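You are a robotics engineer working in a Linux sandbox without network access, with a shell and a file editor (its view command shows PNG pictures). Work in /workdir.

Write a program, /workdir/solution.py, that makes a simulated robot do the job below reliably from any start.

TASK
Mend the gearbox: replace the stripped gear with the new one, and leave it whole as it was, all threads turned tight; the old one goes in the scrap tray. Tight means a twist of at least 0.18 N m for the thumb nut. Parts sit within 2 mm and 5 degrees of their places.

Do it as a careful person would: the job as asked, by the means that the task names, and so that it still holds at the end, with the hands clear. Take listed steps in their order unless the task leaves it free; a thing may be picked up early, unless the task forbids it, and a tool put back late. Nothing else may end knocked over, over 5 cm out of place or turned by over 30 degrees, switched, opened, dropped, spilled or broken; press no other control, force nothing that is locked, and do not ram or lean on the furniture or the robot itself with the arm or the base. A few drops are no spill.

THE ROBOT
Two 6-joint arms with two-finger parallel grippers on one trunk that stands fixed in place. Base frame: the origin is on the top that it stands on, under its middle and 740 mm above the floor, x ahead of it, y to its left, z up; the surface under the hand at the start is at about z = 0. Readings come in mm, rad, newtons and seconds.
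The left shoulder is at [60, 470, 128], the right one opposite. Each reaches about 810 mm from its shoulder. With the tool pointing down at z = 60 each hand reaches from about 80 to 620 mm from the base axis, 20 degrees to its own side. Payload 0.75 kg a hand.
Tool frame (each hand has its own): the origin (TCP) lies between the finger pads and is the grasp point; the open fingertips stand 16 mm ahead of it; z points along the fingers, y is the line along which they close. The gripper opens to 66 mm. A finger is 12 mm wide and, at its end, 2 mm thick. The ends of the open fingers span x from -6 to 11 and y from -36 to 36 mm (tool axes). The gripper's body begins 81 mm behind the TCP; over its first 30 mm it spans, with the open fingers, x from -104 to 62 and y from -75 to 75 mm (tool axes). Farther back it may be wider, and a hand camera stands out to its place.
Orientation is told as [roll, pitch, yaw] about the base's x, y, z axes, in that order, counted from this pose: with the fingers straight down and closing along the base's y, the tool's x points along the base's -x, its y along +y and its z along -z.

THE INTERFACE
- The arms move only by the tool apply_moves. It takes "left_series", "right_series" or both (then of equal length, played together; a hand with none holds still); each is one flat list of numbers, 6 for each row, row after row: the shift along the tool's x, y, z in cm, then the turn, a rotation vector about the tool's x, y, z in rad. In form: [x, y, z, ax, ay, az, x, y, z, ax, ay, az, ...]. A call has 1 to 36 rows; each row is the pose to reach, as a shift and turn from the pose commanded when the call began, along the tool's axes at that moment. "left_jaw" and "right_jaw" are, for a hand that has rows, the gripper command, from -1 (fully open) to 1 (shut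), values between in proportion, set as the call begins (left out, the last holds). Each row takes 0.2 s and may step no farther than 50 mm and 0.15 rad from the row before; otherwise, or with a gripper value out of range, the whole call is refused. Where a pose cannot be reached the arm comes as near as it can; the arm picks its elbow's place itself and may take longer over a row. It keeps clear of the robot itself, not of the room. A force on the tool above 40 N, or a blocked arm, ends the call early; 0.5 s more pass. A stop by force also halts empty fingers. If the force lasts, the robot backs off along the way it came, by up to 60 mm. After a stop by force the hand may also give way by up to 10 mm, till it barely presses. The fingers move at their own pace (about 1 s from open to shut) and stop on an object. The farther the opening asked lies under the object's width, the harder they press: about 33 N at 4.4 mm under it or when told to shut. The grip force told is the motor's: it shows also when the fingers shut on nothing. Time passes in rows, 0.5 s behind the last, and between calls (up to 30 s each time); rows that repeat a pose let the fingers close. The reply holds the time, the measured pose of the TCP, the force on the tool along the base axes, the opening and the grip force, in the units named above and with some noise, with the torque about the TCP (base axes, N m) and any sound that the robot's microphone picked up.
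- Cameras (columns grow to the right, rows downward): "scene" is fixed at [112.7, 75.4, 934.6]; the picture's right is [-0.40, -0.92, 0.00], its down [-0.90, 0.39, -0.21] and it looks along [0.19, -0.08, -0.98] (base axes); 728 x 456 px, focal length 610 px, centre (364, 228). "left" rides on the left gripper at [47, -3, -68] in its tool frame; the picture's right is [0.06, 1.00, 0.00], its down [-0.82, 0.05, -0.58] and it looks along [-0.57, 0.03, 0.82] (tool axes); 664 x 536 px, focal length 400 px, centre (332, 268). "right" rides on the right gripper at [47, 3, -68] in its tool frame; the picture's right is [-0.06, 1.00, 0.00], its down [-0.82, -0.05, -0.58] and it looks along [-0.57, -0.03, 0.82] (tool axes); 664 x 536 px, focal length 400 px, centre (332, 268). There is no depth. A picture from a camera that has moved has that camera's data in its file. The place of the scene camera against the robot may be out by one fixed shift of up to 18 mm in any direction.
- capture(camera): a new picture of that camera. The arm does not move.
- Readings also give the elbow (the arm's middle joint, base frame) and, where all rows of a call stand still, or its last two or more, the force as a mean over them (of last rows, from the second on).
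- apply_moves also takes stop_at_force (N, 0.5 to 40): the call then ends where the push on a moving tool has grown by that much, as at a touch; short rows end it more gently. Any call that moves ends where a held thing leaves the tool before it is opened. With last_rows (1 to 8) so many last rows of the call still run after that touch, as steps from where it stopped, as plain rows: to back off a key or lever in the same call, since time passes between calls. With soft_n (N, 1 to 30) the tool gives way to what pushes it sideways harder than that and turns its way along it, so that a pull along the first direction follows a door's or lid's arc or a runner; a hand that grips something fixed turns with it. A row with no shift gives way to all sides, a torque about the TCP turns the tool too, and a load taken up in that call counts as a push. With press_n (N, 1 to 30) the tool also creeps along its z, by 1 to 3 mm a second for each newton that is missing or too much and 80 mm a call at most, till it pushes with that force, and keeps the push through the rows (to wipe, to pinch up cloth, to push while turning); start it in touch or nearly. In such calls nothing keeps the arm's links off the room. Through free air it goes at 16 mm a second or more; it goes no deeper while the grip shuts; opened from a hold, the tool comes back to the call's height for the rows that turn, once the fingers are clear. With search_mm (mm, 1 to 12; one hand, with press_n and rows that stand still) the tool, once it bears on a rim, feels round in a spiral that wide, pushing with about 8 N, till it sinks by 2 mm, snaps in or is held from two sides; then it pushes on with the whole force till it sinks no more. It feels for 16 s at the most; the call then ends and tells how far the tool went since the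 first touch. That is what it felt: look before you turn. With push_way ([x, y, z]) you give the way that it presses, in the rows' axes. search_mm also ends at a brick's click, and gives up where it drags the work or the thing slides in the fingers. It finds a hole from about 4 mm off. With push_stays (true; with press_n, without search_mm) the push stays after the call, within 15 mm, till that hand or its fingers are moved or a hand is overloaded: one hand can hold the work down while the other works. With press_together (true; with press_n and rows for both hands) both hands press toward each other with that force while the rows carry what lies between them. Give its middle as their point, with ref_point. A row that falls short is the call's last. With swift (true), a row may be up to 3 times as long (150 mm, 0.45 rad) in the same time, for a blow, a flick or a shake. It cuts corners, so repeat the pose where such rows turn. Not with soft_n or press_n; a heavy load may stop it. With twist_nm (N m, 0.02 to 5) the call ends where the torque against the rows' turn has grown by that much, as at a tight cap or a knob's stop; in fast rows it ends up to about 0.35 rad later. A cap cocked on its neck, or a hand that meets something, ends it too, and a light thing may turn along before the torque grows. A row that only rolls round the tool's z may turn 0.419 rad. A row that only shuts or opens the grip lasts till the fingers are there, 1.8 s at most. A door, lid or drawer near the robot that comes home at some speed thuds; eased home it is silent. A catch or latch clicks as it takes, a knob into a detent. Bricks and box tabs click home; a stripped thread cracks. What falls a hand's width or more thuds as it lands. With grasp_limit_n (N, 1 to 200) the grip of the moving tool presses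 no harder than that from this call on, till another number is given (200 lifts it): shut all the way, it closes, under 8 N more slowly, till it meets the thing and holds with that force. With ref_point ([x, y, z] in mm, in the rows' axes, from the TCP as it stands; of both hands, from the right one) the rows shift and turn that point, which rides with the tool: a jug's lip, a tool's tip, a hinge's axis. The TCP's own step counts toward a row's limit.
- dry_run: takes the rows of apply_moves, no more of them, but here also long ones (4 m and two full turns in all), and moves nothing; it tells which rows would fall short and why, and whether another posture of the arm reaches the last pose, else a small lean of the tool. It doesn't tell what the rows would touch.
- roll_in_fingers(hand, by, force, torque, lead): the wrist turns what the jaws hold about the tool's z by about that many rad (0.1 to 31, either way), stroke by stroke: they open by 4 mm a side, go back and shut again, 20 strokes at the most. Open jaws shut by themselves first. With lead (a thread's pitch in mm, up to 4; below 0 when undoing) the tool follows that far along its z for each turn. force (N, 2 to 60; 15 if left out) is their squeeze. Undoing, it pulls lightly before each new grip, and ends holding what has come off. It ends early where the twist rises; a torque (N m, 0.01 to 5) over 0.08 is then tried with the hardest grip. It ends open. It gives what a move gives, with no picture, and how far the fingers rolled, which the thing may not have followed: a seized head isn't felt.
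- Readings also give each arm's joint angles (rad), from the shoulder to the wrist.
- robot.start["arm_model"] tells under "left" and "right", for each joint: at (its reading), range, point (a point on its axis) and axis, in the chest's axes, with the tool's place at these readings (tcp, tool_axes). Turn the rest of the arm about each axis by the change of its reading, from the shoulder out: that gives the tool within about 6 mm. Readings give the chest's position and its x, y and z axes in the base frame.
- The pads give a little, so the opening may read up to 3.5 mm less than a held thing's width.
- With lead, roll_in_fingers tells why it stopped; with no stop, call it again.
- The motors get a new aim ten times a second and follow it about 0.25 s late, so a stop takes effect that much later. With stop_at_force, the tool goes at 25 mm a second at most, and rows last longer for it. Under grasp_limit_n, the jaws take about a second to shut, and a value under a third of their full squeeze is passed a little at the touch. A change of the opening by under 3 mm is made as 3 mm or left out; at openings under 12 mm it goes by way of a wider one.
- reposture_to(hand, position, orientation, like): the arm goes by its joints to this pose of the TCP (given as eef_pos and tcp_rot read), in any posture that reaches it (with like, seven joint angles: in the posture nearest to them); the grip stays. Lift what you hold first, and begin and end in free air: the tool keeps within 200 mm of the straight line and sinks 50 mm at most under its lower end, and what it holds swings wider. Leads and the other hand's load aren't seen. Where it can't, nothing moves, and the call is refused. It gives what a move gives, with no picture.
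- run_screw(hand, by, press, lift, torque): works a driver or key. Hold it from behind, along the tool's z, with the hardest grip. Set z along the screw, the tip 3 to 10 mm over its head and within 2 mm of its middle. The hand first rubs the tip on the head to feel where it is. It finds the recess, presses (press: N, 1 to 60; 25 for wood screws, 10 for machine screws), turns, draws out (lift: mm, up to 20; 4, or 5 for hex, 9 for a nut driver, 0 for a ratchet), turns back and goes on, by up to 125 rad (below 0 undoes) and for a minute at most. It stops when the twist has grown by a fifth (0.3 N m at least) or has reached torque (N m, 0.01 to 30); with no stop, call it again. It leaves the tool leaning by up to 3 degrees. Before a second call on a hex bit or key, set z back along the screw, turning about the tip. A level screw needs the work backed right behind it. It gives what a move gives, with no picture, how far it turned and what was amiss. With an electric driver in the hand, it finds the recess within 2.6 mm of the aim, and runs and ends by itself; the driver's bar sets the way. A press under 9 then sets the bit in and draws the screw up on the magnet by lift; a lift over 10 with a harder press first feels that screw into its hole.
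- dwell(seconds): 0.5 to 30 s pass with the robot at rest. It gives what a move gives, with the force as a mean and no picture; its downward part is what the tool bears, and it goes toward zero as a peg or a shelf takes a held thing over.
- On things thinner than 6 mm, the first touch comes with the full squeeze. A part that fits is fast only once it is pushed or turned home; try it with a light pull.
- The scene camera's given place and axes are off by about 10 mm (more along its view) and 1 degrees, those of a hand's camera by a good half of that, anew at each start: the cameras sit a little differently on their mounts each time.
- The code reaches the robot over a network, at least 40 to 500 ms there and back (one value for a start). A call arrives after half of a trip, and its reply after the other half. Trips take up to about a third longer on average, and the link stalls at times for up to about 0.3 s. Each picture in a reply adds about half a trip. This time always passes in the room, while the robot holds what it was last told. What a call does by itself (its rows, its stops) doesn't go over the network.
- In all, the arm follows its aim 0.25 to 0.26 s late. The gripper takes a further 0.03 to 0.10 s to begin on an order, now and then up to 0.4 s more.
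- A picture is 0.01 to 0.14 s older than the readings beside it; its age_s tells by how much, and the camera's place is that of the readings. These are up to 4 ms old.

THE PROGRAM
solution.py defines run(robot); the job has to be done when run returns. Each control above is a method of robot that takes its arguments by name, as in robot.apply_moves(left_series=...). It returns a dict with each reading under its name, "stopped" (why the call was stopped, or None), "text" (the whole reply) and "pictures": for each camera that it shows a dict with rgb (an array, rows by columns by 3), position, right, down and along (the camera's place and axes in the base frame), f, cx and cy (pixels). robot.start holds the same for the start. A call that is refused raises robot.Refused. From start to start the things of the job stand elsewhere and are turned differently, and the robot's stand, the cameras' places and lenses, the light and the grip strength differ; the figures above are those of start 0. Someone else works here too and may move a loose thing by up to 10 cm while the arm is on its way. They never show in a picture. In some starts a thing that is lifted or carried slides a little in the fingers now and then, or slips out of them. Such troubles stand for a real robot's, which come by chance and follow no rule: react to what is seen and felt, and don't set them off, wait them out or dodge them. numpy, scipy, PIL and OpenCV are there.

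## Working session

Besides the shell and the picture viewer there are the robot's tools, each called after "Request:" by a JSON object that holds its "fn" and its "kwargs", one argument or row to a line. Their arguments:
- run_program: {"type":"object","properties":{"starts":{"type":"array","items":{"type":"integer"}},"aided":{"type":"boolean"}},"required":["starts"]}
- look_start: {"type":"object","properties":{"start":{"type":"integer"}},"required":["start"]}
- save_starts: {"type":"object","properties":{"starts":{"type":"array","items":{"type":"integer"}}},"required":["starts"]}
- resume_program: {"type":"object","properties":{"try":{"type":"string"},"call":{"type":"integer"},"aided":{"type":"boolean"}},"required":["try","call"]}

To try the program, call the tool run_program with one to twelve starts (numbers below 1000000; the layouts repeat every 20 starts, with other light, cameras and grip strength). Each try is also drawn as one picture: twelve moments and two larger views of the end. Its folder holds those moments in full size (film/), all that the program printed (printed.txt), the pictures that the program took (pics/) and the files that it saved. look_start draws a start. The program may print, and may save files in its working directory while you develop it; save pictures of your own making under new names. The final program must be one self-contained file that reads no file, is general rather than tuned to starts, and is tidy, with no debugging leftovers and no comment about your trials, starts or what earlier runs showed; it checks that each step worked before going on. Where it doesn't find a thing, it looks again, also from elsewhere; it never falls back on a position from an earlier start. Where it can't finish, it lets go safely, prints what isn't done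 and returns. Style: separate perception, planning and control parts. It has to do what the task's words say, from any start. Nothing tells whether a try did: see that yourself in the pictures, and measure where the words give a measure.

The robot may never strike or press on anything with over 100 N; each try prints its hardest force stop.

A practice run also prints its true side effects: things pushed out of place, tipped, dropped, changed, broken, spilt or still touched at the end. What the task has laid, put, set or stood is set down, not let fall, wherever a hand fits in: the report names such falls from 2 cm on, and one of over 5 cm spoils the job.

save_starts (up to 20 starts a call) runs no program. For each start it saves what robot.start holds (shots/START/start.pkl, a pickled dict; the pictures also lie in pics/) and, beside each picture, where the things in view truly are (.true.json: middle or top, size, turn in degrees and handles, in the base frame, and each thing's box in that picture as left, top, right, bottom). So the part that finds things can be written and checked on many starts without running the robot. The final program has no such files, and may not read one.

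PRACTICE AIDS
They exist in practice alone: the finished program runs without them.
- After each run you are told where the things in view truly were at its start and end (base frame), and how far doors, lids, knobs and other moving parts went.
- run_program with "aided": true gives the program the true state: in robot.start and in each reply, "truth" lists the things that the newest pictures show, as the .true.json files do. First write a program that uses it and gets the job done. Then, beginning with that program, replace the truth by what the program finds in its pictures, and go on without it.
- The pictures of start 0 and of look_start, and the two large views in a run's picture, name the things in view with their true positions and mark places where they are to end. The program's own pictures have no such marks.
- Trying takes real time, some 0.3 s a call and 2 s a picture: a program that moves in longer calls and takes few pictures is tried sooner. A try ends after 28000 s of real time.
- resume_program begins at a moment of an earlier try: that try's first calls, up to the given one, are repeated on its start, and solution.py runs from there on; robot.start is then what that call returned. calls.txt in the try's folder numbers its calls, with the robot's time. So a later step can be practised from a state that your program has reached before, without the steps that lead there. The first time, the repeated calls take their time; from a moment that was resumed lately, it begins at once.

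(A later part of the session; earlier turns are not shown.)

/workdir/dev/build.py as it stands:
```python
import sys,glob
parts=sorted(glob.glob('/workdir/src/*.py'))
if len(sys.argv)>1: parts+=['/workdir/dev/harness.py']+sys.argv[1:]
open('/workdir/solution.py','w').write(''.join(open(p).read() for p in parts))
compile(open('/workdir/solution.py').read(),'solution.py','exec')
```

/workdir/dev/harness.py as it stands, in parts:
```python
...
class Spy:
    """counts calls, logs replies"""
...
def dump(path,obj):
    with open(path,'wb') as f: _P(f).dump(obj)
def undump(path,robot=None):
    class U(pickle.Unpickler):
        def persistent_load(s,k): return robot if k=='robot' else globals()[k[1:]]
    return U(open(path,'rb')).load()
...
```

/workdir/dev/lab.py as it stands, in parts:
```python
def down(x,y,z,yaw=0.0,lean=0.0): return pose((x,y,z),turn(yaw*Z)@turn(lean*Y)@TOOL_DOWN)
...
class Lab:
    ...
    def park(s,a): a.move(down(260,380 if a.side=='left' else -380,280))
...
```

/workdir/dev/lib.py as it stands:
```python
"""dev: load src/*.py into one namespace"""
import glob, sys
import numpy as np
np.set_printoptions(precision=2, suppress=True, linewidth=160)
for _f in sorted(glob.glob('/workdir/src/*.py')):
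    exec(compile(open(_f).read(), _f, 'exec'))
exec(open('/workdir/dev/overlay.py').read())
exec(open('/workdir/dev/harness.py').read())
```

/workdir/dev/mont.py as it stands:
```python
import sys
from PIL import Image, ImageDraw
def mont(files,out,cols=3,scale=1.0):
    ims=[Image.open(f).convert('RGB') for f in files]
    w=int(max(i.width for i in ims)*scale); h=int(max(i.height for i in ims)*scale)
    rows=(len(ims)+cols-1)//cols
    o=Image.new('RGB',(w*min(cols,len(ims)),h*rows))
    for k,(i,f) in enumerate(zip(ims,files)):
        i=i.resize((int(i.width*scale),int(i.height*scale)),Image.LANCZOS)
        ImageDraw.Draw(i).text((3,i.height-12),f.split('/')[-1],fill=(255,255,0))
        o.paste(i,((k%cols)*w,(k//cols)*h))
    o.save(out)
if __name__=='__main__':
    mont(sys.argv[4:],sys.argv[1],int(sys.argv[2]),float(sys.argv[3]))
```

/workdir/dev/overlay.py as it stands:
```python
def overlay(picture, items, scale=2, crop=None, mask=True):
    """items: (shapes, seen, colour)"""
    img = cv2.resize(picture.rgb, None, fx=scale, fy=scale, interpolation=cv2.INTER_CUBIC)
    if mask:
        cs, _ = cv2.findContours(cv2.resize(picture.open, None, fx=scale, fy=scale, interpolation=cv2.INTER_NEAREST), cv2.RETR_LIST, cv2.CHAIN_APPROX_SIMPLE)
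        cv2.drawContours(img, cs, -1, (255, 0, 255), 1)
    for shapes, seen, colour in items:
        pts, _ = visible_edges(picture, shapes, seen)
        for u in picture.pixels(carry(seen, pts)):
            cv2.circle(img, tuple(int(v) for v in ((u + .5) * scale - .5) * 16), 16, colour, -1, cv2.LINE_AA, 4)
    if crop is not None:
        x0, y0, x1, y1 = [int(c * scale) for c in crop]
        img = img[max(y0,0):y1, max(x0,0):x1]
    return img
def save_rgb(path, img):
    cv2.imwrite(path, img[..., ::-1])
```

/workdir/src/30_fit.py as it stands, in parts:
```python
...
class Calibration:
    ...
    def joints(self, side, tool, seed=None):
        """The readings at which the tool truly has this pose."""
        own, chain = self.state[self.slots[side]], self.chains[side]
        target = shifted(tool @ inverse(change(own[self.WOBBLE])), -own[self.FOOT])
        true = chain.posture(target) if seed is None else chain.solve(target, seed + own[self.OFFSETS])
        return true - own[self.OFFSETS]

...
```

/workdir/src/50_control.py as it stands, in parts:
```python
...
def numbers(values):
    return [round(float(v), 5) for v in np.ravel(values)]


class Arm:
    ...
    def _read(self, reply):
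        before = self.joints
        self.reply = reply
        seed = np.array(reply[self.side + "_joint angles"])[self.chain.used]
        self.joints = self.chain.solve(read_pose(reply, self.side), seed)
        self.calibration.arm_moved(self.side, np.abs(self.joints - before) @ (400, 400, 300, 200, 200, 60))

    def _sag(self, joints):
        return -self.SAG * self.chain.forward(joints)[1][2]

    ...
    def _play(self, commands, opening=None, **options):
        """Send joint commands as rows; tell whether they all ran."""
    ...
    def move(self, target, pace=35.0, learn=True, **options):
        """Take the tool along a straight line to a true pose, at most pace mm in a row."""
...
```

View /tmp/m.png

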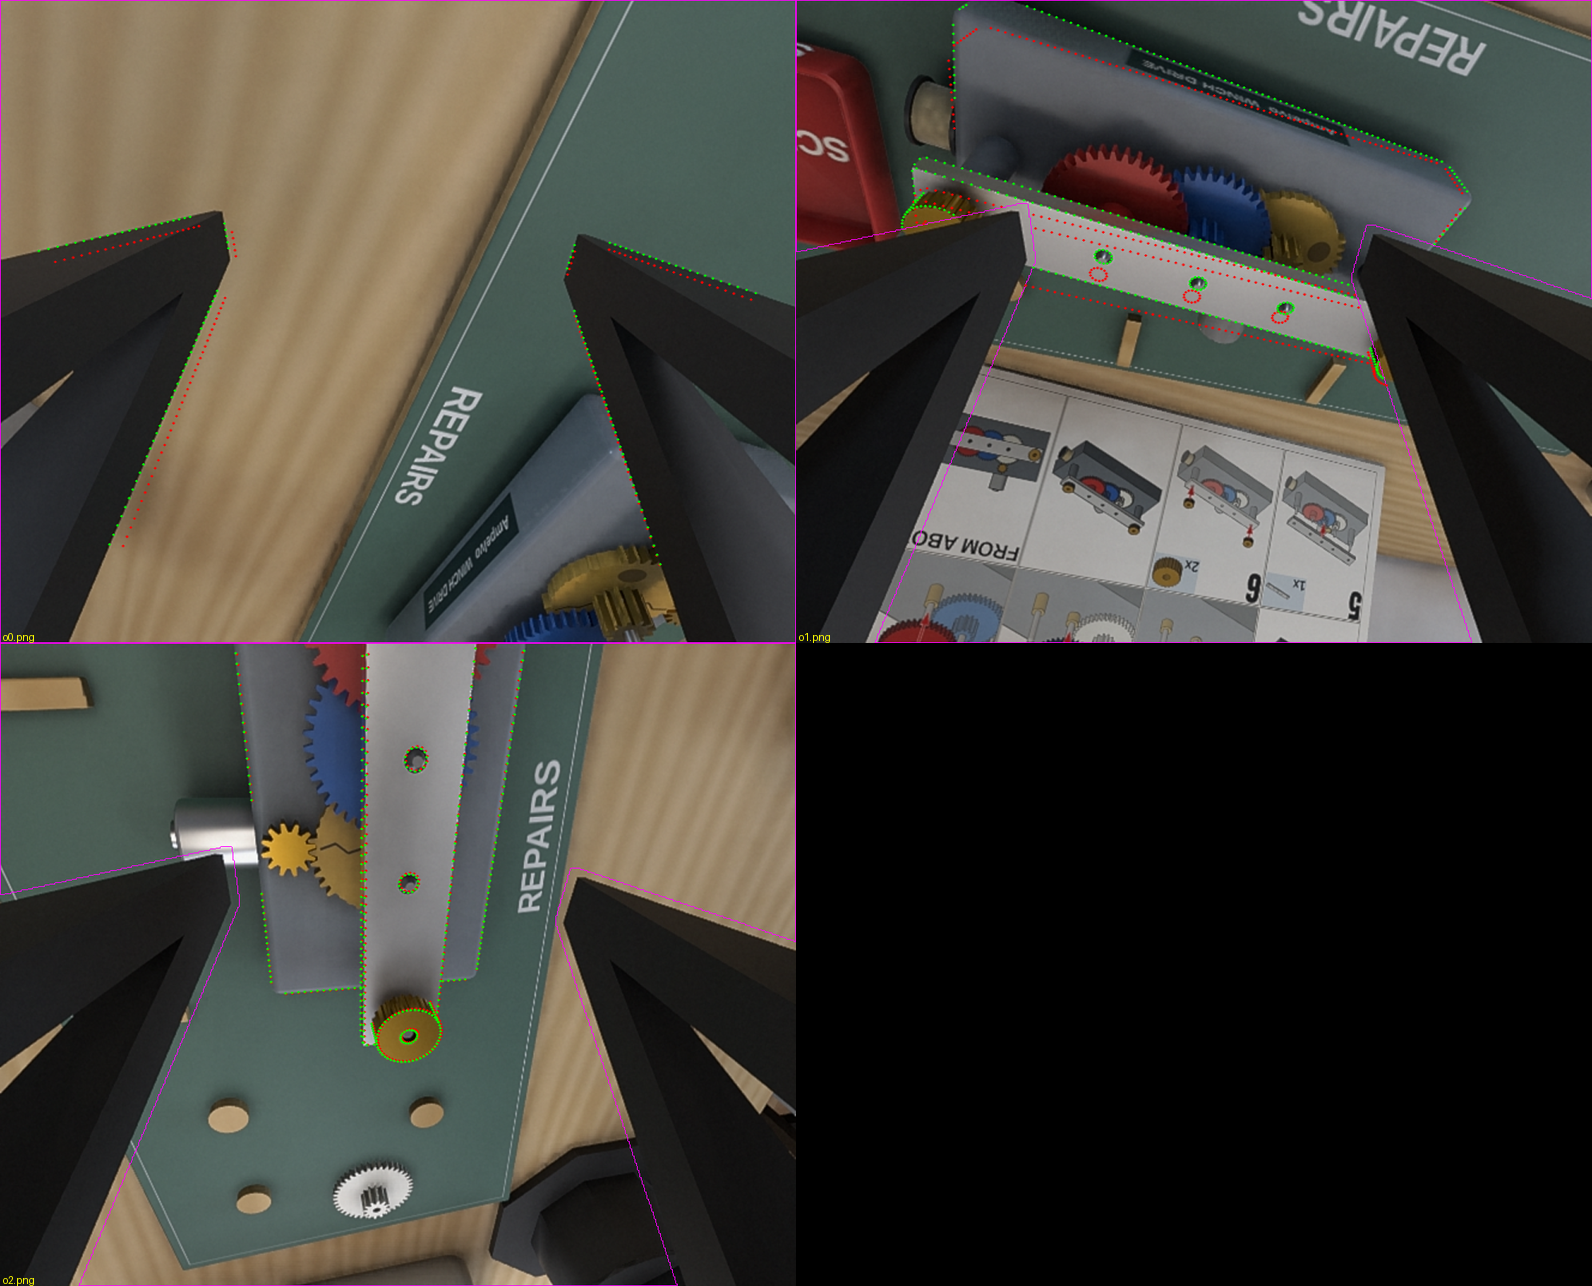

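```bash
cd /workdir/runs/006_start0; ls pics | grep png | tr '\n' ' '; F=$(ls pics/*left.png | tail -5); python3 ../../dev/mont.py /tmp/m.png 3 0.8 $F
```

```text
000_left.png 000_right.png 000_scene.png 006_right.png 009_right.png 012_right.png 015_right.png 019_left.png 022_left.png 025_left.png 028_left.png 034_left.png 040_left.png 043_left.png 045_left.png 047_left.png 050_left.png 
```

View /tmp/m.png

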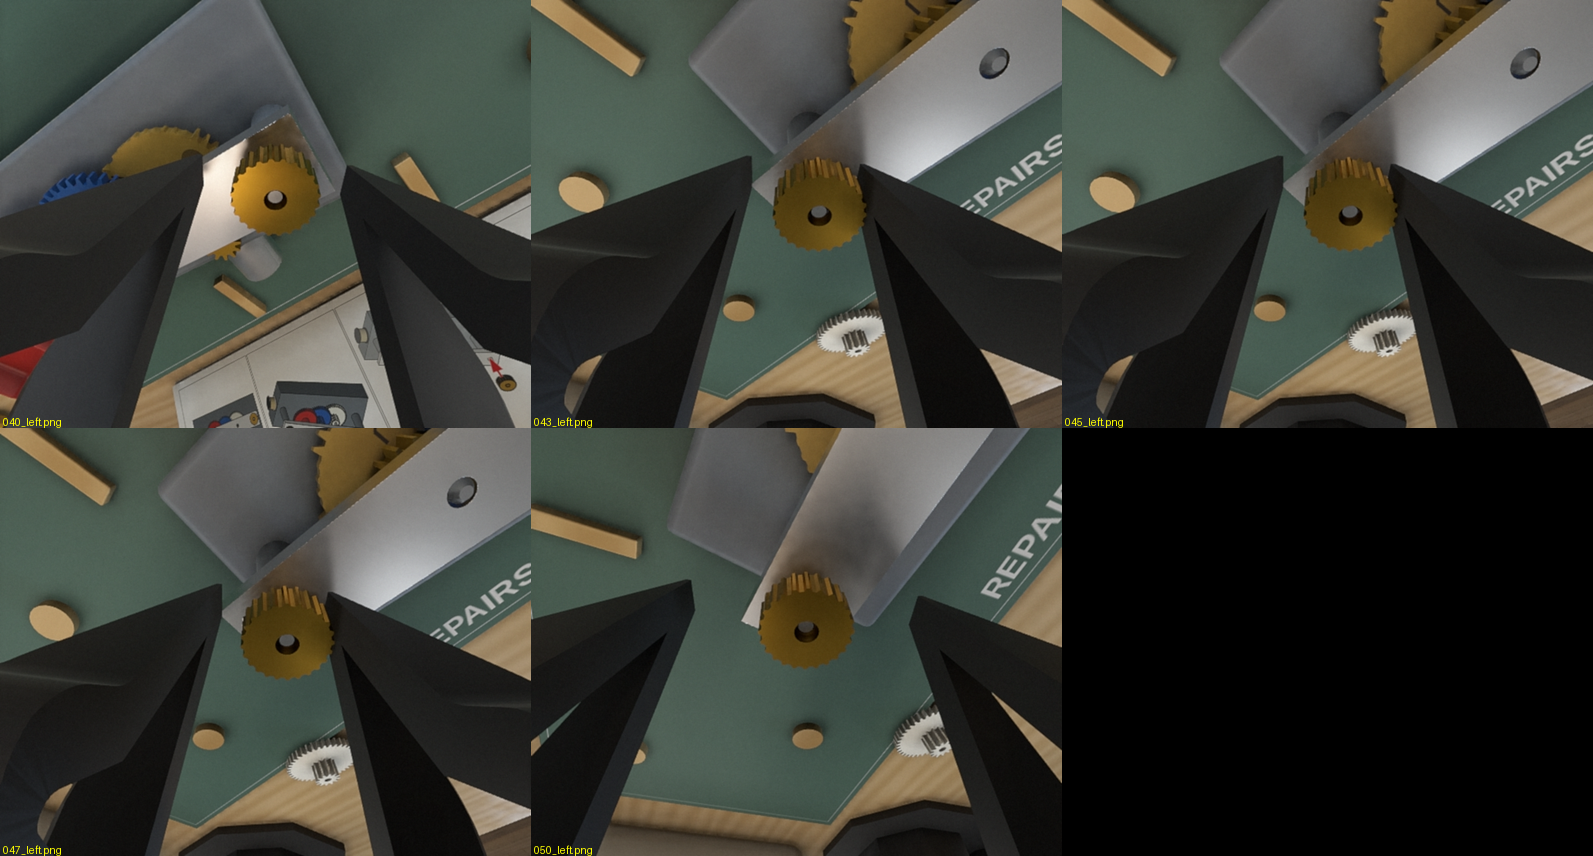

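```bash
cd /workdir; cat > dev/x2.py <<'E'
def run(robot):
    robot=Spy(robot); lab=Lab(robot); L,R=lab.arms['left'],lab.arms['right']
    lab.park(R); a=L; log=[]
    def play(cmds,tag):
        a._play(list(cmds)); log.append(dict(tag=tag,cmd=np.array(cmds),q=a.joints.copy(),t=a.reply['t'],F=a.reply['left_wrist_force'],T=a.reply['left_ft_torque']))
    a.move(down(328,138,150,-.8))
    c0=a.joints-a._sag(a.joints); play([c0]*2,'init')
    for js in ((0,1),(2,),(4,3,5)):
        for v in list(range(5,36,5))+list(range(30,-36,-5))+list(range(-30,36,5))+[0]:
            c=c0.copy(); c[list(js)]+=v*1e-3*np.array([.5,1,1,.5,.5,.7])[list(js)]; play([c],'ramp%d'%js[0])
    for k in range(2):
        play([c0+(-1)**k*.04]*2,'jump')
        for i in range(5): play([a.command]*3,'creep')
    F=np.array([5,13,9,2.5,3.5,7])*1e-3
    rng=np.random.default_rng(0)
    for per in (1,2,3):
        for k in range(4):
            play([c0+rng.choice([-1,1],6)*.03]*2,'jump')
            n=36//per-1; amp=np.linspace(1.0,0,n)
            gain={1:5,2:2.2,3:1.8}[per]
            play([c0+F*gain*(.35+.65*A)*(-1)**(i+k) for i,A in enumerate(amp) for _ in range(per)]+[c0]*per,'degauss%d'%per)
            play([c0]*3,'after')
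    dump('sys.pkl',dict(log=log,c0=c0))
E
python3 dev/build.py dev/lab.py dev/x2.py
```

```text
(no output)
```

Request:
{"fn": "run_program", "kwargs": {
  "starts": [0],
  "aided": true
}}

```text
start 0: the program crashed; ended at 99 s after 120 calls; force stops 0; side effects: none; picture: runs/007_start0/film.png
truly, at the start (base frame, mm): gearbox housing middle [326.0, 35.0, 58.0], turned -100.0 degrees; new gear middle [167.0, 261.0, 16.0], turned -119.0 degrees; blue gear middle [312.0, 48.0, 65.0], turned -100.0 degrees; red gear middle [305.0, 10.0, 73.0], turned -100.0 degrees; bridge bar middle [312.0, 48.0, 89.0], turned -100.0 degrees; thumb nut middle [328.0, 141.0, 100.0], turned -100.0 degrees; thumb nut middle [296.0, -45.0, 100.0], turned -100.0 degrees; stripped gear middle [318.0, 86.0, 57.0], turned -100.0 degrees; scrap top [324.0, -168.0, 14.0], turned -90.0 degrees; scrap tray middle [324.0, -168.0, 23.0], turned -90.0 degrees; repair board middle [325.0, 100.0, 9.0], turned -90.0 degrees; gearbox leaflet middle [581.0, 70.0, 133.0], turned -89.0 degrees; duster middle [374.0, -421.0, 16.0], its own corners [[296.0, -471.0, 1.0], [269.0, -395.0, 10.0], [463.0, -411.0, 1.0], [377.0, -510.0, 4.0]], 30% lying open
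truly, at the end (base frame, mm): gearbox housing middle [326.0, 35.0, 58.0], turned -100.0 degrees; new gear middle [167.0, 261.0, 16.0], turned -119.0 degrees; blue gear middle [312.0, 48.0, 65.0], turned -100.0 degrees; red gear middle [305.0, 10.0, 73.0], turned -100.0 degrees; bridge bar middle [312.0, 48.0, 89.0], turned -100.0 degrees; thumb nut middle [328.0, 141.0, 100.0], turned -100.0 degrees; thumb nut middle [296.0, -45.0, 100.0], turned -100.0 degrees; stripped gear middle [318.0, 86.0, 57.0], turned -100.0 degrees; scrap top [324.0, -168.0, 14.0], turned -90.0 degrees; repair board middle [325.0, 100.0, 9.0], turned -90.0 degrees; gearbox leaflet middle [581.0, 70.0, 133.0], turned -89.0 degrees; duster middle [374.0, -421.0, 16.0], its own corners [[296.0, -471.0, 1.0], [269.0, -395.0, 10.0], [463.0, -411.0, 1.0], [377.0, -510.0, 4.0]], 30% lying open; scrap tray middle [324.0, -168.0, 23.0], turned -90.0 degrees
fingers left 0.98 [-0.97  1.19 -0.36]
fingers right 0.97 [ 6.96  1.82 -5.58]
Traceback (most recent call last):
  File "solution.py", line 785, in run
    play([c0+(-1)**k*.04]*2,'jump')
    ~~~~^^^^^^^^^^^^^^^^^^^^^^^^^^^
  File "solution.py", line 778, in play
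    a._play(list(cmds)); log.append(dict(tag=tag,cmd=np.array(cmds),q=a.joints.copy(),t=a.reply['t'],F=a.reply['left_wrist_force'],T=a.reply['left_ft_torque']))
    ~~~~~~~^^^^^^^^^^^^
  File "solution.py", line 607, in _play
    self._read(self.robot.apply_moves(**order))
               ~~~~~~~~~~~~~~~~~~~~~~^^^^^^^^^
  File "solution.py", line 707, in call
    try: r=f(**kw)
           ~^^^^^^
Refused: row 1 steps farther than a row can; nothing moved
```

```bash
cd /workdir; python3 - <<'E'
exec(open('/workdir/dev/lib.py').read())
np.set_printoptions(precision=1)
d=undump(sorted(glob.glob('runs/*_start0/sys.pkl'))[-1]); c0=d['c0']; L=d['log']; q0=L[0]['q']
for tag,js in (('ramp0',(0,1)),('ramp2',(2,)),('ramp4',(3,4,5))):
    S=[l for l in L if l['tag']==tag]
    for j in js:
        print(tag,j,' '.join('%.0f:%.1f'%((l['cmd'][-1][j]-c0[j])*1e3,(l['q'][j]-q0[j])*1e3) for l in S))
    print(' others range',np.ptp([l['q'] for l in S],axis=0)*1e3)
for l in L:
    if not l['tag'].startswith('ramp'): print(l['tag'],l['t'],(l['cmd'][-1]-c0)*1e3,(l['q']-q0)*1e3)
E
```

```text
Traceback (most recent call last):
  File "<stdin>", line 3, in <module>
IndexError: list index out of range
```

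```bash
cd /workdir; python3 - <<'E'
p='/workdir/dev/x2.py'; s=open(p).read()
s=s.replace("play([c0+(-1)**k*.04]*2,'jump')","play([c0]+[c0+(-1)**k*.03]*2,'jump')").replace("rng.choice([-1,1],6)*.03]*2,'jump')","rng.choice([-1,1],6)*.03]*2,'jump'); play([c0],'back')").replace("gain={1:5,2:2.2,3:1.8}","gain={1:2.6,2:2.0,3:1.7}")
s=s.replace("    dump('sys.pkl',dict(log=log,c0=c0))","").replace("T=a.reply['left_ft_torque']))","T=a.reply['left_ft_torque'])); dump('sys.pkl',dict(log=log,c0=c0))")
open(p,'w').write(s)
E
python3 dev/build.py dev/lab.py dev/x2.py
```

```text
(no output)
```

Request:
{"fn": "run_program", "kwargs": {
  "starts": [0],
  "aided": true
}}

```text
start 0: the program crashed; ended at 106 s after 126 calls; force stops 0; side effects: none; picture: runs/008_start0/film.png
truly, at the start (base frame, mm): gearbox housing middle [326.0, 35.0, 58.0], turned -100.0 degrees; new gear middle [167.0, 261.0, 16.0], turned -119.0 degrees; blue gear middle [312.0, 48.0, 65.0], turned -100.0 degrees; red gear middle [305.0, 10.0, 73.0], turned -100.0 degrees; bridge bar middle [312.0, 48.0, 89.0], turned -100.0 degrees; thumb nut middle [328.0, 141.0, 100.0], turned -100.0 degrees; thumb nut middle [296.0, -45.0, 100.0], turned -100.0 degrees; stripped gear middle [318.0, 86.0, 57.0], turned -100.0 degrees; scrap top [324.0, -168.0, 14.0], turned -90.0 degrees; scrap tray middle [324.0, -168.0, 23.0], turned -90.0 degrees; repair board middle [325.0, 100.0, 9.0], turned -90.0 degrees; gearbox leaflet middle [581.0, 70.0, 133.0], turned -89.0 degrees; duster middle [374.0, -421.0, 16.0], its own corners [[296.0, -471.0, 1.0], [269.0, -395.0, 10.0], [463.0, -411.0, 1.0], [377.0, -510.0, 4.0]], 30% lying open
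truly, at the end (base frame, mm): gearbox housing middle [326.0, 35.0, 58.0], turned -100.0 degrees; new gear middle [167.0, 261.0, 16.0], turned -119.0 degrees; blue gear middle [312.0, 48.0, 65.0], turned -100.0 degrees; red gear middle [305.0, 10.0, 73.0], turned -100.0 degrees; bridge bar middle [312.0, 48.0, 89.0], turned -100.0 degrees; thumb nut middle [328.0, 141.0, 100.0], turned -100.0 degrees; thumb nut middle [296.0, -45.0, 100.0], turned -100.0 degrees; stripped gear middle [318.0, 86.0, 57.0], turned -100.0 degrees; scrap top [324.0, -168.0, 14.0], turned -90.0 degrees; repair board middle [325.0, 100.0, 9.0], turned -90.0 degrees; gearbox leaflet middle [581.0, 70.0, 133.0], turned -89.0 degrees; duster middle [374.0, -421.0, 16.0], its own corners [[296.0, -471.0, 1.0], [269.0, -395.0, 10.0], [463.0, -411.0, 1.0], [377.0, -510.0, 4.0]], 30% lying open; scrap tray middle [324.0, -168.0, 23.0], turned -90.0 degrees
fingers left 0.98 [-0.97  1.19 -0.36]
fingers right 0.97 [ 6.96  1.82 -5.58]
Traceback (most recent call last):
  File "solution.py", line 791, in run
    play([c0+rng.choice([-1,1],6)*.03]*2,'jump'); play([c0],'back')
    ~~~~^^^^^^^^^^^^^^^^^^^^^^^^^^^^^^^^^^^^^^^^
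  File "solution.py", line 778, in play
    a._play(list(cmds)); log.append(dict(tag=tag,cmd=np.array(cmds),q=a.joints.copy(),t=a.reply['t'],F=a.reply['left_wrist_force'],T=a.reply['left_ft_torque'])); dump('sys.pkl',dict(log=log,c0=c0))
    ~~~~~~~^^^^^^^^^^^^
  File "solution.py", line 607, in _play
    self._read(self.robot.apply_moves(**order))
               ~~~~~~~~~~~~~~~~~~~~~~^^^^^^^^^
  File "solution.py", line 707, in call
    try: r=f(**kw)
           ~^^^^^^
Refused: row 1 steps farther than a row can; nothing moved
```

```bash
cd /workdir; cat > dev/an6.py <<'E'
exec(open('/workdir/dev/lib.py').read())
np.set_printoptions(precision=1)
d=undump(sorted(glob.glob('runs/*_start*/sys.pkl'))[-1]); c0=d['c0']; L=d['log']; q0=L[0]['q']
for tag,js in (('ramp0',(0,1)),('ramp2',(2,)),('ramp4',(3,4,5))):
    S=[l for l in L if l['tag']==tag]
    for j in js:
        print(tag,j,' '.join('%.0f:%.1f'%((l['cmd'][-1][j]-c0[j])*1e3,(l['q'][j]-q0[j])*1e3) for l in S))
    print(' others range',np.ptp([l['q'] for l in S],axis=0)*1e3)
for l in L:
    if not l['tag'].startswith(('ramp','back')): print(l['tag'],l['t'],(l['cmd'][-1]-c0)*1e3,(l['q']-q0)*1e3)
E
python3 dev/an6.py
```

```text
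ramp0 0 2:0.9 5:0.5 7:1.9 10:5.4 12:6.0 15:11.1 17:11.9 15:11.8 12:11.4 10:12.2 7:12.0 5:11.2 2:8.0 0:8.1 -2:4.4 -5:1.6 -7:-0.8 -10:-2.4 -12:-4.3 -15:-7.7 -17:-10.7 -15:-10.1 -12:-10.4 -10:-10.3 -7:-11.1 -5:-11.0 -2:-8.2 0:-7.9 2:-6.3 5:-2.1 7:-1.7 10:4.0 12:6.9 15:8.1 17:10.2 0:8.5
ramp0 1 5:0.2 10:-0.1 15:3.0 20:6.2 25:8.6 30:18.5 35:19.3 30:19.8 25:20.0 20:19.7 15:20.5 10:20.5 5:18.9 0:12.3 -5:2.4 -10:2.4 -15:-1.4 -20:-7.8 -25:-9.3 -30:-18.0 -35:-24.7 -30:-25.3 -25:-24.6 -20:-25.4 -15:-25.4 -10:-25.6 -5:-18.9 0:-11.7 5:-5.7 10:-2.1 15:3.8 20:10.3 25:13.5 30:18.1 35:21.0 0:12.8
 others range [23.3 46.6  5.6  8.3  7.3  3.3]
ramp2 2 5:1.0 10:5.4 15:15.5 20:13.7 25:17.3 30:19.1 35:28.4 30:28.7 25:28.8 20:26.6 15:19.7 10:14.9 5:6.3 0:0.4 -5:-1.2 -10:-3.6 -15:-16.2 -20:-17.4 -25:-23.1 -30:-27.3 -35:-29.3 -30:-33.1 -25:-31.0 -20:-27.0 -15:-19.5 -10:-19.2 -5:-9.5 0:-8.9 5:-0.5 10:5.4 15:8.9 20:12.8 25:17.6 30:25.9 35:28.1 0:9.4
 others range [ 6.2  7.8 61.9  8.  17.   4.1]
ramp4 3 2:5.1 5:5.4 8:5.4 10:6.6 12:10.6 15:16.9 18:19.2 15:17.5 12:17.5 10:11.3 8:11.1 5:9.2 2:6.1 0:3.3 -2:4.5 -5:-5.1 -8:-4.2 -10:-3.9 -13:-4.9 -15:-12.4 -18:-12.4 -15:-15.5 -13:-10.0 -10:-10.2 -8:-4.6 -5:-4.6 -2:-0.3 0:-0.3 2:5.0 5:5.8 8:7.3 10:11.8 12:13.4 15:17.7 18:19.7 0:0.5
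ramp4 4 2:1.1 5:5.5 8:6.1 10:7.5 12:7.3 15:18.7 18:18.8 15:12.8 12:13.0 10:12.8 8:11.1 5:5.3 2:6.8 0:0.0 -2:2.3 -5:-1.1 -8:-1.0 -10:-10.9 -12:-10.9 -15:-14.7 -18:-14.4 -15:-14.0 -12:-9.3 -10:-11.6 -8:-5.3 -5:-5.0 -2:-2.7 0:-2.5 2:-0.5 5:9.2 8:2.3 10:6.2 12:10.8 15:12.1 18:12.0 0:5.9
ramp4 5 4:4.1 7:6.9 10:6.9 14:9.9 18:12.1 21:14.6 24:23.0 21:23.8 18:23.8 14:24.3 10:22.4 7:17.5 4:14.9 0:10.3 -4:8.9 -7:9.6 -10:-4.7 -14:-8.5 -18:-9.0 -21:-11.8 -24:-12.1 -21:-12.3 -18:-12.6 -14:-12.5 -10:-13.2 -7:-13.2 -4:-3.4 0:-3.0 4:-1.7 7:1.9 10:7.1 14:13.7 18:16.8 21:17.2 24:16.1 0:10.8
 others range [ 1.6  3.1  9.5 35.2 33.5 37.4]
init 10.0 [0. 0. 0. 0. 0. 0.] [0. 0. 0. 0. 0. 0.]
jump 93.3 [30. 30. 30. 30. 30. 30.] [26.8 19.9 12.6 28.  34.9 29.1]
creep 94.5 [30. 30. 30. 30. 30. 30.] [27.5 19.5 13.9 27.1 34.1 29.9]
creep 95.7 [30. 30. 30. 30. 30. 30.] [27.4 20.5 13.2 27.3 35.8 29.8]
creep 96.8 [30. 30. 30. 30. 30. 30.] [27.8 20.4 14.7 27.3 34.3 30.1]
creep 98.0 [30. 30. 30. 30. 30. 30.] [28.5 21.5 13.8 26.6 36.2 31. ]
creep 99.2 [30. 30. 30. 30. 30. 30.] [28.5 21.2 14.9 26.6 35.4 31. ]
jump 100.3 [-30. -30. -30. -30. -30. -30.] [-25.4 -17.1 -31.1 -25.9 -19.5 -23.2]
creep 101.5 [-30. -30. -30. -30. -30. -30.] [-25.6 -16.6 -33.1 -25.9 -17.9 -23.4]
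creep 102.6 [-30. -30. -30. -30. -30. -30.] [-25.6 -18.  -31.4 -26.  -20.2 -23.3]
creep 103.8 [-30. -30. -30. -30. -30. -30.] [-25.6 -19.  -31.2 -28.3 -23.4 -22.7]
creep 105.0 [-30. -30. -30. -30. -30. -30.] [-25.8 -19.6 -31.2 -28.3 -23.7 -23.9]
creep 106.1 [-30. -30. -30. -30. -30. -30.] [-26.  -19.1 -33.3 -28.3 -22.2 -24.2]
```

```bash
cd /workdir; grep -A1 -E '^#(4[4-9]|5[0-9]|6[0-2]|11[5-9]|12[0-4]) ' runs/008_start0/replies.txt | grep -v '^--' | sed -e 's/| wrist_force.*joint angles/ q/' -e "s/apply_moves {'left_series'://" | paste - - | cut -c1-260
```

```text
#44  '1 rows last [0.12714, 0.01124, 0.14714, -0.00046, 0.00498, 2e-05]'}	   t: 39.6 | eef_pos: [325.2, 138.4, 140.7] | tcp_rot: [0.009, 0.015, -0.806]  q: [0.899, 0.26, 0.0, 1.52, -0.007, 1.381, 0.093]
#45  '1 rows last [0.12714, 0.01124, 0.14714, -0.00046, 0.00498, 2e-05]'}	   t: 40.5 | eef_pos: [324.4, 139.3, 140.9] | tcp_rot: [0.003, 0.023, -0.803]  q: [0.897, 0.26, 0.0, 1.52, -0.002, 1.386, 0.093]
#46  '1 rows last [0.12714, 0.01124, 0.14714, -0.00046, 0.00498, 2e-05]'}	   t: 41.2 | eef_pos: [324.8, 140.6, 140.4] | tcp_rot: [0.007, 0.024, -0.804]  q: [0.897, 0.258, 0.0, 1.522, -0.005, 1.388, 0.093]
#47  '1 rows last [0.12714, 0.01124, 0.14714, -0.00046, 0.00498, 2e-05]'}	   t: 42.0 | eef_pos: [324.0, 141.6, 139.4] | tcp_rot: [0.009, 0.031, -0.805]  q: [0.897, 0.258, 0.0, 1.525, -0.005, 1.389, 0.093]
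#48  '1 rows last [0.12714, 0.01124, 0.14714, -0.00046, 0.00498, 2e-05]'}	   t: 42.8 | eef_pos: [322.9, 142.9, 137.3] | tcp_rot: [0.009, 0.035, -0.805]  q: [0.897, 0.258, 0.0, 1.534, -0.005, 1.386, 0.093]
#49  '1 rows last [-0.12641, -0.01117, -0.14777, 0.00046, -0.00498, -2e-05]'}	   t: 43.5 | eef_pos: [322.5, 143.4, 137.3] | tcp_rot: [0.009, 0.038, -0.804]  q: [0.897, 0.258, 0.0, 1.534, -0.005, 1.389, 0.093]
#50  '1 rows last [-0.12641, -0.01117, -0.14777, 0.00046, -0.00498, -2e-05]'}	   t: 44.3 | eef_pos: [322.6, 143.3, 137.4] | tcp_rot: [0.008, 0.037, -0.805]  q: [0.897, 0.258, 0.0, 1.534, -0.005, 1.389, 0.093]
#51  '1 rows last [-0.12641, -0.01117, -0.14777, 0.00046, -0.00498, -2e-05]'}	   t: 45.0 | eef_pos: [322.6, 143.1, 138.0] | tcp_rot: [0.008, 0.037, -0.805]  q: [0.897, 0.258, 0.0, 1.532, -0.005, 1.389, 0.093]
#52  '1 rows last [-0.12641, -0.01117, -0.14777, 0.00046, -0.00498, -2e-05]'}	   t: 45.8 | eef_pos: [324.3, 140.9, 139.7] | tcp_rot: [0.007, 0.026, -0.805]  q: [0.897, 0.258, 0.0, 1.527, -0.005, 1.384, 0.093]
#53  '1 rows last [-0.12641, -0.01117, -0.14777, 0.00046, -0.00498, -2e-05]'}	   t: 46.6 | eef_pos: [324.8, 140.6, 141.0] | tcp_rot: [0.007, 0.025, -0.805]  q: [0.897, 0.258, 0.0, 1.522, -0.005, 1.388, 0.093]
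#54  '1 rows last [-0.12641, -0.01117, -0.14777, 0.00046, -0.00498, -2e-05]'}	   t: 47.3 | eef_pos: [325.3, 139.5, 143.8] | tcp_rot: [0.007, 0.021, -0.805]  q: [0.897, 0.258, 0.0, 1.511, -0.005, 1.393, 0.093]
#55  '1 rows last [-0.12641, -0.01117, -0.14777, 0.00046, -0.00498, -2e-05]'}	   t: 48.1 | eef_pos: [326.4, 138.7, 145.6] | tcp_rot: [0.007, 0.016, -0.805]  q: [0.897, 0.258, 0.0, 1.506, -0.005, 1.395, 0.093]
#56  '1 rows last [-0.12641, -0.01117, -0.14777, 0.00046, -0.00498, -2e-05]'}	   t: 48.9 | eef_pos: [326.1, 137.5, 146.5] | tcp_rot: [0.002, 0.012, -0.803]  q: [0.897, 0.257, 0.0, 1.503, -0.002, 1.393, 0.093]
#57  '1 rows last [-0.12641, -0.01117, -0.14777, 0.00046, -0.00498, -2e-05]'}	   t: 49.7 | eef_pos: [328.0, 137.2, 147.2] | tcp_rot: [0.007, 0.005, -0.805]  q: [0.895, 0.257, 0.0, 1.501, -0.007, 1.389, 0.093]
#58  '1 rows last [-0.12641, -0.01117, -0.14777, 0.00046, -0.00498, -2e-05]'}	   t: 50.5 | eef_pos: [329.5, 135.4, 151.2] | tcp_rot: [0.007, -0.004, -0.805]  q: [0.895, 0.257, 0.0, 1.489, -0.007, 1.395, 0.093]
#59  '1 rows last [-0.12641, -0.01117, -0.14777, 0.00046, -0.00498, -2e-05]'}	   t: 51.2 | eef_pos: [329.6, 135.3, 151.4] | tcp_rot: [0.007, -0.004, -0.805]  q: [0.895, 0.257, 0.0, 1.487, -0.007, 1.395, 0.093]
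#60  '1 rows last [-0.12641, -0.01117, -0.14777, 0.00046, -0.00498, -2e-05]'}	   t: 52.0 | eef_pos: [329.7, 133.5, 152.9] | tcp_rot: [0.002, -0.009, -0.803]  q: [0.895, 0.257, 0.0, 1.484, -0.002, 1.395, 0.093]
#61  '1 rows last [-0.12641, -0.01117, -0.14777, 0.00046, -0.00498, -2e-05]'}	   t: 52.7 | eef_pos: [331.7, 132.3, 154.1] | tcp_rot: [0.005, -0.019, -0.805]  q: [0.895, 0.257, 0.0, 1.478, -0.007, 1.388, 0.093]
#62  '1 rows last [-0.12641, -0.01117, -0.14777, 0.00046, -0.00498, -2e-05]'}	   t: 53.5 | eef_pos: [332.1, 131.8, 155.2] | tcp_rot: [0.005, -0.023, -0.805]  q: [0.895, 0.257, 0.0, 1.475, -0.007, 1.389, 0.093]
#115  '3 rows last [0.0, 0.0, 0.0, 0.0, 0.0, 0.0]'}	   t: 94.5 | eef_pos: [308.9, 136.1, 136.0] | tcp_rot: [-0.011, 0.073, -0.796]  q: [0.922, 0.272, 0.0, 1.518, 0.021, 1.422, 0.12]
#116  '3 rows last [0.0, 0.0, 0.0, 0.0, 0.0, 0.0]'}	   t: 95.7 | eef_pos: [308.8, 136.2, 135.8] | tcp_rot: [-0.011, 0.075, -0.796]  q: [0.922, 0.274, 0.0, 1.518, 0.021, 1.422, 0.12]
#117  '3 rows last [0.0, 0.0, 0.0, 0.0, 0.0, 0.0]'}	   t: 96.8 | eef_pos: [308.6, 136.2, 135.4] | tcp_rot: [-0.011, 0.075, -0.796]  q: [0.922, 0.274, 0.0, 1.52, 0.021, 1.422, 0.12]
#118  '3 rows last [0.0, 0.0, 0.0, 0.0, 0.0, 0.0]'}	   t: 98.0 | eef_pos: [308.4, 136.2, 135.2] | tcp_rot: [-0.01, 0.077, -0.796]  q: [0.922, 0.274, 0.0, 1.52, 0.021, 1.422, 0.12]
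#119  '3 rows last [0.0, 0.0, 0.0, 0.0, 0.0, 0.0]'}	   t: 99.2 | eef_pos: [308.3, 136.3, 135.0] | tcp_rot: [-0.01, 0.077, -0.796]  q: [0.922, 0.274, 0.0, 1.52, 0.021, 1.422, 0.12]
#120  '3 rows last [-2.531, 3.40299, -4.65117, -0.04344, -0.18455, 0.01024]'}	   t: 100.3 | eef_pos: [347.9, 140.2, 164.9] | tcp_rot: [0.028, -0.066, -0.806]  q: [0.867, 0.236, 0.0, 1.475, -0.033, 1.368, 0.066]
#121  '3 rows last [0.0, 0.0, 0.0, 0.0, 0.0, 0.0]'}	   t: 101.5 | eef_pos: [348.1, 140.1, 165.3] | tcp_rot: [0.028, -0.066, -0.806]  q: [0.867, 0.236, 0.0, 1.475, -0.033, 1.368, 0.066]
#122  '3 rows last [0.0, 0.0, 0.0, 0.0, 0.0, 0.0]'}	   t: 102.6 | eef_pos: [348.1, 140.1, 165.4] | tcp_rot: [0.028, -0.068, -0.806]  q: [0.867, 0.236, 0.0, 1.473, -0.033, 1.367, 0.066]
#123  '3 rows last [0.0, 0.0, 0.0, 0.0, 0.0, 0.0]'}	   t: 103.8 | eef_pos: [348.8, 140.0, 165.8] | tcp_rot: [0.03, -0.072, -0.806]  q: [0.867, 0.234, 0.0, 1.473, -0.035, 1.365, 0.066]
#124  '3 rows last [0.0, 0.0, 0.0, 0.0, 0.0, 0.0]'}	   t: 105.0 | eef_pos: [348.9, 140.0, 166.1] | tcp_rot: [0.03, -0.073, -0.807]  q: [0.867, 0.234, 0.0, 1.473, -0.035, 1.365, 0.066]
```

```bash
cd /workdir; cat > dev/x2.py <<'E'
def run(robot):
    robot=Spy(robot); lab=Lab(robot); L,R=lab.arms['left'],lab.arms['right']
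    lab.park(R); a=L; log=[]
    def play(cmds,tag,**kw):
        a._play(list(cmds),**kw); log.append(dict(tag=tag,cmd=np.array(cmds),q=a.joints.copy(),t=a.reply['t'],F=a.reply['left_wrist_force'],T=a.reply['left_ft_torque'],raw=a.reply['left_joint angles'],pos=a.reply['left_eef_pos'])); dump('sys.pkl',dict(log=log,c0=c0))
    a.move(down(328,138,150,-.8))
    c0=a.joints-a._sag(a.joints); play([c0]*2,'init'); E=np.eye(6)*1e-3
    for k in range(8): play([c0+E[2]*.1*(-1)**k],'tiny')
    for k in range(8): play([c0+E[2]*5,c0],'thereback')
    for k in range(8): play([c0+E[2]*(5*k+i*1.25) for i in (1,2,3,4,4)],'slow')
    for k in range(8): play([c0+E[2]*(41+k)],'fine')
    play([c0],'back')
    for k in range(8): play([c0+E[5]*100*(k+1)],'roll')
    for k in range(7,-1,-1): play([c0+E[5]*100*k],'rollback')
    F=np.array([5,13,9,2.5,3.5,7])*1e-3
    rng=np.random.default_rng(0)
    for per in (1,2):
        for k in range(5):
            play([c0+rng.choice([-1,1],6)*.02]*2,'jump'); play([c0],'back')
            n=24//per-1; amp=np.linspace(1.0,0,n)
            gain={1:2.6,2:2.0,3:1.7}[per]
            play([c0+F*gain*(.35+.65*A)*(-1)**(i+k) for i,A in enumerate(amp) for _ in range(per)]+[c0]*per,'degauss%d'%per)
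E
python3 dev/build.py dev/lab.py dev/x2.py; cat > dev/an6.py <<'E'
exec(open('/workdir/dev/lib.py').read())
np.set_printoptions(precision=1)
d=undump(sorted(glob.glob('runs/*_start*/sys.pkl'))[-1]); c0=d['c0']; L=d['log']; q0=L[0]['q']; r0=np.delete(L[0]['raw'],2)
for l in L:
    if not l['tag'].startswith(('jump','back')): print(l['tag'],l['t'],round((l['cmd'][-1]-c0)[2]*1e3),((np.delete(l['raw'],2)-r0)*1e3).round().astype(int),np.array(l['pos'])-L[0]['pos'])
E
```

```text
(no output)
```

Request:
{"fn": "run_program", "kwargs": {
  "starts": [0],
  "aided": true
}}

```text
start 0: the program ran to its end; ended at 127 s after 84 calls; force stops 0; side effects: none; picture: runs/009_start0/film.png
truly, at the start (base frame, mm): gearbox housing middle [326.0, 35.0, 58.0], turned -100.0 degrees; new gear middle [167.0, 261.0, 16.0], turned -119.0 degrees; blue gear middle [312.0, 48.0, 65.0], turned -100.0 degrees; red gear middle [305.0, 10.0, 73.0], turned -100.0 degrees; bridge bar middle [312.0, 48.0, 89.0], turned -100.0 degrees; thumb nut middle [328.0, 141.0, 100.0], turned -100.0 degrees; thumb nut middle [296.0, -45.0, 100.0], turned -100.0 degrees; stripped gear middle [318.0, 86.0, 57.0], turned -100.0 degrees; scrap top [324.0, -168.0, 14.0], turned -90.0 degrees; scrap tray middle [324.0, -168.0, 23.0], turned -90.0 degrees; repair board middle [325.0, 100.0, 9.0], turned -90.0 degrees; gearbox leaflet middle [581.0, 70.0, 133.0], turned -89.0 degrees; duster middle [374.0, -421.0, 16.0], its own corners [[296.0, -471.0, 1.0], [269.0, -395.0, 10.0], [463.0, -411.0, 1.0], [377.0, -510.0, 4.0]], 30% lying open
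truly, at the end (base frame, mm): gearbox housing middle [326.0, 35.0, 58.0], turned -100.0 degrees; new gear middle [167.0, 261.0, 16.0], turned -119.0 degrees; blue gear middle [312.0, 48.0, 65.0], turned -100.0 degrees; red gear middle [305.0, 10.0, 73.0], turned -100.0 degrees; bridge bar middle [312.0, 48.0, 89.0], turned -100.0 degrees; thumb nut middle [328.0, 141.0, 100.0], turned -100.0 degrees; thumb nut middle [296.0, -45.0, 100.0], turned -100.0 degrees; stripped gear middle [318.0, 86.0, 57.0], turned -100.0 degrees; scrap top [324.0, -168.0, 14.0], turned -90.0 degrees; repair board middle [325.0, 100.0, 9.0], turned -90.0 degrees; gearbox leaflet middle [581.0, 70.0, 133.0], turned -89.0 degrees; duster middle [374.0, -421.0, 16.0], its own corners [[296.0, -471.0, 1.0], [269.0, -395.0, 10.0], [463.0, -411.0, 1.0], [377.0, -510.0, 4.0]], 30% lying open; scrap tray middle [324.0, -168.0, 23.0], turned -90.0 degrees
fingers left 0.98 [-0.97  1.19 -0.36]
fingers right 0.97 [ 6.96  1.82 -5.58]
```

```bash
cd /workdir; python3 dev/an6.py
```

```text
init 10.0 0 [0 0 0 0 0 0] [0. 0. 0.]
tiny 10.8 0 [0 0 0 0 0 0] [-0.1  0.   0. ]
tiny 11.5 0 [0 0 0 0 0 0] [-0.1  0.   0. ]
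tiny 12.3 0 [0 0 0 0 0 0] [-0.1  0.   0. ]
tiny 13.0 0 [0 0 0 0 0 0] [-0.2  0.   0. ]
tiny 13.8 0 [0 0 0 0 0 0] [-0.2  0.   0. ]
tiny 14.5 0 [ 0 -2  0  0  0  0] [-0.2  0.   0.1]
tiny 15.3 0 [ 0 -2  0  0  0  0] [-0.3  0.   0.1]
tiny 16.1 0 [ 0 -2  0  0  1  0] [-0.6  0.6 -0.1]
thereback 17.0 0 [ 0 -2  0  0  1  0] [-0.5  0.4  0. ]
thereback 18.0 0 [ 0 -2  0  0  0  0] [-0.3  0.2 -0.1]
thereback 18.9 0 [ 0 -2  0  0  0  0] [-0.3  0.1 -0.1]
thereback 19.9 0 [ 0 -2  0  0  0  0] [-0.3  0.2  0. ]
thereback 20.8 0 [ 0 -2  0  0  0  0] [-0.3  0.1  0. ]
thereback 21.8 0 [ 0 -2  0  0  0  0] [-0.3  0.2  0. ]
thereback 22.8 0 [ 0 -2  0  0  0  0] [-0.4  0.2  0. ]
thereback 23.7 0 [ 0 -2  0  0  0  0] [-0.4  0.2  0.1]
slow 25.3 5 [ 0 -2  0 -2  0  2] [-0.3  0.1  0.1]
slow 26.9 10 [ 0 -2  7 -2 -2  2] [-1.2  1.1 -1.8]
slow 28.4 15 [ 0 -2  9 -2 -2  2] [-1.6  1.8 -2.2]
slow 30.0 20 [ 0 -2  9  0  5  2] [-3.   3.  -2.5]
slow 31.5 25 [ 0 -2 18  0  0  2] [-3.4  3.6 -4.8]
slow 33.1 30 [ 0 -2 23  2  3  2] [-4.7  5.1 -6.2]
slow 34.7 35 [ 0 -2 30  2  0  2] [-5.7  6.  -8. ]
slow 36.2 40 [ 0 -2 35  2 -2  2] [-6.1  6.8 -9.5]
fine 37.0 41 [ 0 -3 35  2 -2  2] [-6.1  6.8 -9.5]
fine 37.7 42 [ 0 -3 39  2 -2  2] [ -7.    7.6 -10.5]
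fine 38.5 43 [ 0 -3 39  2 -2  2] [ -7.    7.7 -10.6]
fine 39.2 44 [ 0 -3 42  2 -2  2] [ -7.2   8.4 -11.5]
fine 40.0 45 [ 0 -3 42  2 -2  2] [ -7.3   8.5 -11.6]
fine 40.8 46 [ 0 -3 42  2 -2  2] [ -7.3   8.5 -11.6]
fine 41.5 47 [ 0 -3 42  2 -2  2] [ -7.3   8.5 -11.6]
fine 42.3 48 [ 0 -3 46  2 -2  2] [ -8.1   8.9 -12.2]
roll 43.8 0 [ 0 -3  7  4 -2 93] [-1.9  1.  -1.4]
roll 44.6 0 [  0  -3   7   4  -2 190] [-2.1  0.8 -1.3]
roll 45.4 0 [  0  -3   7   2   0 293] [-1.8  1.3 -1.2]
roll 46.2 0 [  0  -3   5   4   0 395] [-1.9  1.2 -1.1]
roll 46.9 0 [  0  -3   5   4   0 487] [-2.  1. -1.]
roll 47.8 0 [  0  -3   5   5   0 592] [-2.1  0.9 -0.9]
roll 48.5 0 [  0  -3   5   2   0 690] [-1.7  1.5 -0.7]
roll 49.3 0 [  0  -3   5   4   0 793] [-1.8  1.3 -0.6]
rollback 50.3 0 [  0  -3   5   2   1 707] [-1.5  1.6 -0.5]
rollback 51.0 0 [  0  -3   5   5   1 608] [-2.   1.1 -0.4]
rollback 51.8 0 [  0  -3   4   4   1 506] [-2.   1.2 -0.3]
rollback 52.5 0 [  0  -3   4   2   3 416] [-1.6  1.6 -0.2]
rollback 53.3 0 [  0  -3   4   4   1 309] [-1.9  0.9 -0.2]
rollback 54.1 0 [  0  -3   4   2   1 208] [-1.5  1.2 -0.2]
rollback 54.8 0 [  0  -3   4   0   1 114] [-0.9  1.5  0. ]
rollback 55.6 0 [ 0 -3  4  2 -4 12] [-0.6  0.1  0. ]
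degauss1 62.7 0 [ 0 -5  0  2  7  2] [-1.5  1.2  1.7]
degauss1 69.8 0 [ 0 -5  2  0 -2  4] [-0.8  0.1  0.9]
degauss1 76.9 0 [ 1 -2  2  2  3  2] [-1.7  0.4 -0.2]
degauss1 84.0 0 [ 0 -7  5  0  0  4] [-1.5  1.4  0.3]
degauss1 91.1 0 [ 1 -3  5  2  5  5] [-2.8  1.4 -0.5]
degauss2 98.2 0 [ 1 -7  5  0  0  5] [-2.2  0.3  1.3]
degauss2 105.2 0 [-4 -3 -3  2  0  2] [0.6 0.3 2. ]
degauss2 112.3 0 [ 0 -2  2  2  0  0] [-0.9  0.6 -0.8]
degauss2 119.4 0 [ 0 -3  4  2  0  2] [-1.9  0.7  0.1]
degauss2 126.6 0 [ 3 -3  4  0  1  5] [-2.2  0.4 -0.4]
```

```bash
cd /workdir; cat > dev/x2.py <<'E'
def run(robot):
    robot=Spy(robot); lab=Lab(robot); L,R=lab.arms['left'],lab.arms['right']
    lab.park(R); a=L; log=[]
    a.move(down(328,138,150,-.8))
    def go(rows,tag):
        r=robot.apply_moves(left_series=numbers(rows)); a._read(r)
        log.append(dict(tag=tag,t=r['t'],raw=r['left_joint angles'],pos=r['left_eef_pos'],rot=r['left_tcp_rot'])); dump('sys.pkl',log)
    go([0,0,0,0,0,.03],'pre')
    for k in range(30): go([0,0,0,0,0,.002],'yaw')
    go([0,0,1.2,0,0,0],'pre')
    for k in range(30): go([0,0,.03,0,0,0],'z')
    go([0,1,0,0,0,0],'pre')
    for k in range(30): go([0,.03,0,0,0,0],'y')
    for k in range(6):
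        go([0,0,0,0,0,.1],'A'); go([0,0,0,0,0,.1],'B');go([0,0,0,0,0,-.1],'C'); go([0,0,0,0,0,-.1],'D')
E
python3 dev/build.py dev/lab.py dev/x2.py; cat > dev/an6.py <<'E'
exec(open('/workdir/dev/lib.py').read())
L=undump(sorted(glob.glob('runs/*_start*/sys.pkl'))[-1])
for tag in ('yaw','z','y','A','B','C','D'):
    S=[l for l in L if l['tag']==tag]
    P=np.array([l['pos'] for l in S]); Rr=np.array([l['rot'] for l in S]); Q=np.degrees(np.delete([l['raw'] for l in S],2,1))
    print(tag)
    for n,v in zip('xyz',P.T): print('  ',n,v[0],' '.join('%.1f'%x for x in v-v[0]))
    for n,v in zip('RPY',Rr.T): print('  ',n,v[0],' '.join('%.0f'%x for x in (v-v[0])*1e3))
    if len(tag)>0 and tag in 'yawz':
        for j,v in enumerate(Q.T): print('   q',j,' '.join('%.0f'%x for x in (v-v[0])*10))
E
```

```text
(no output)
```

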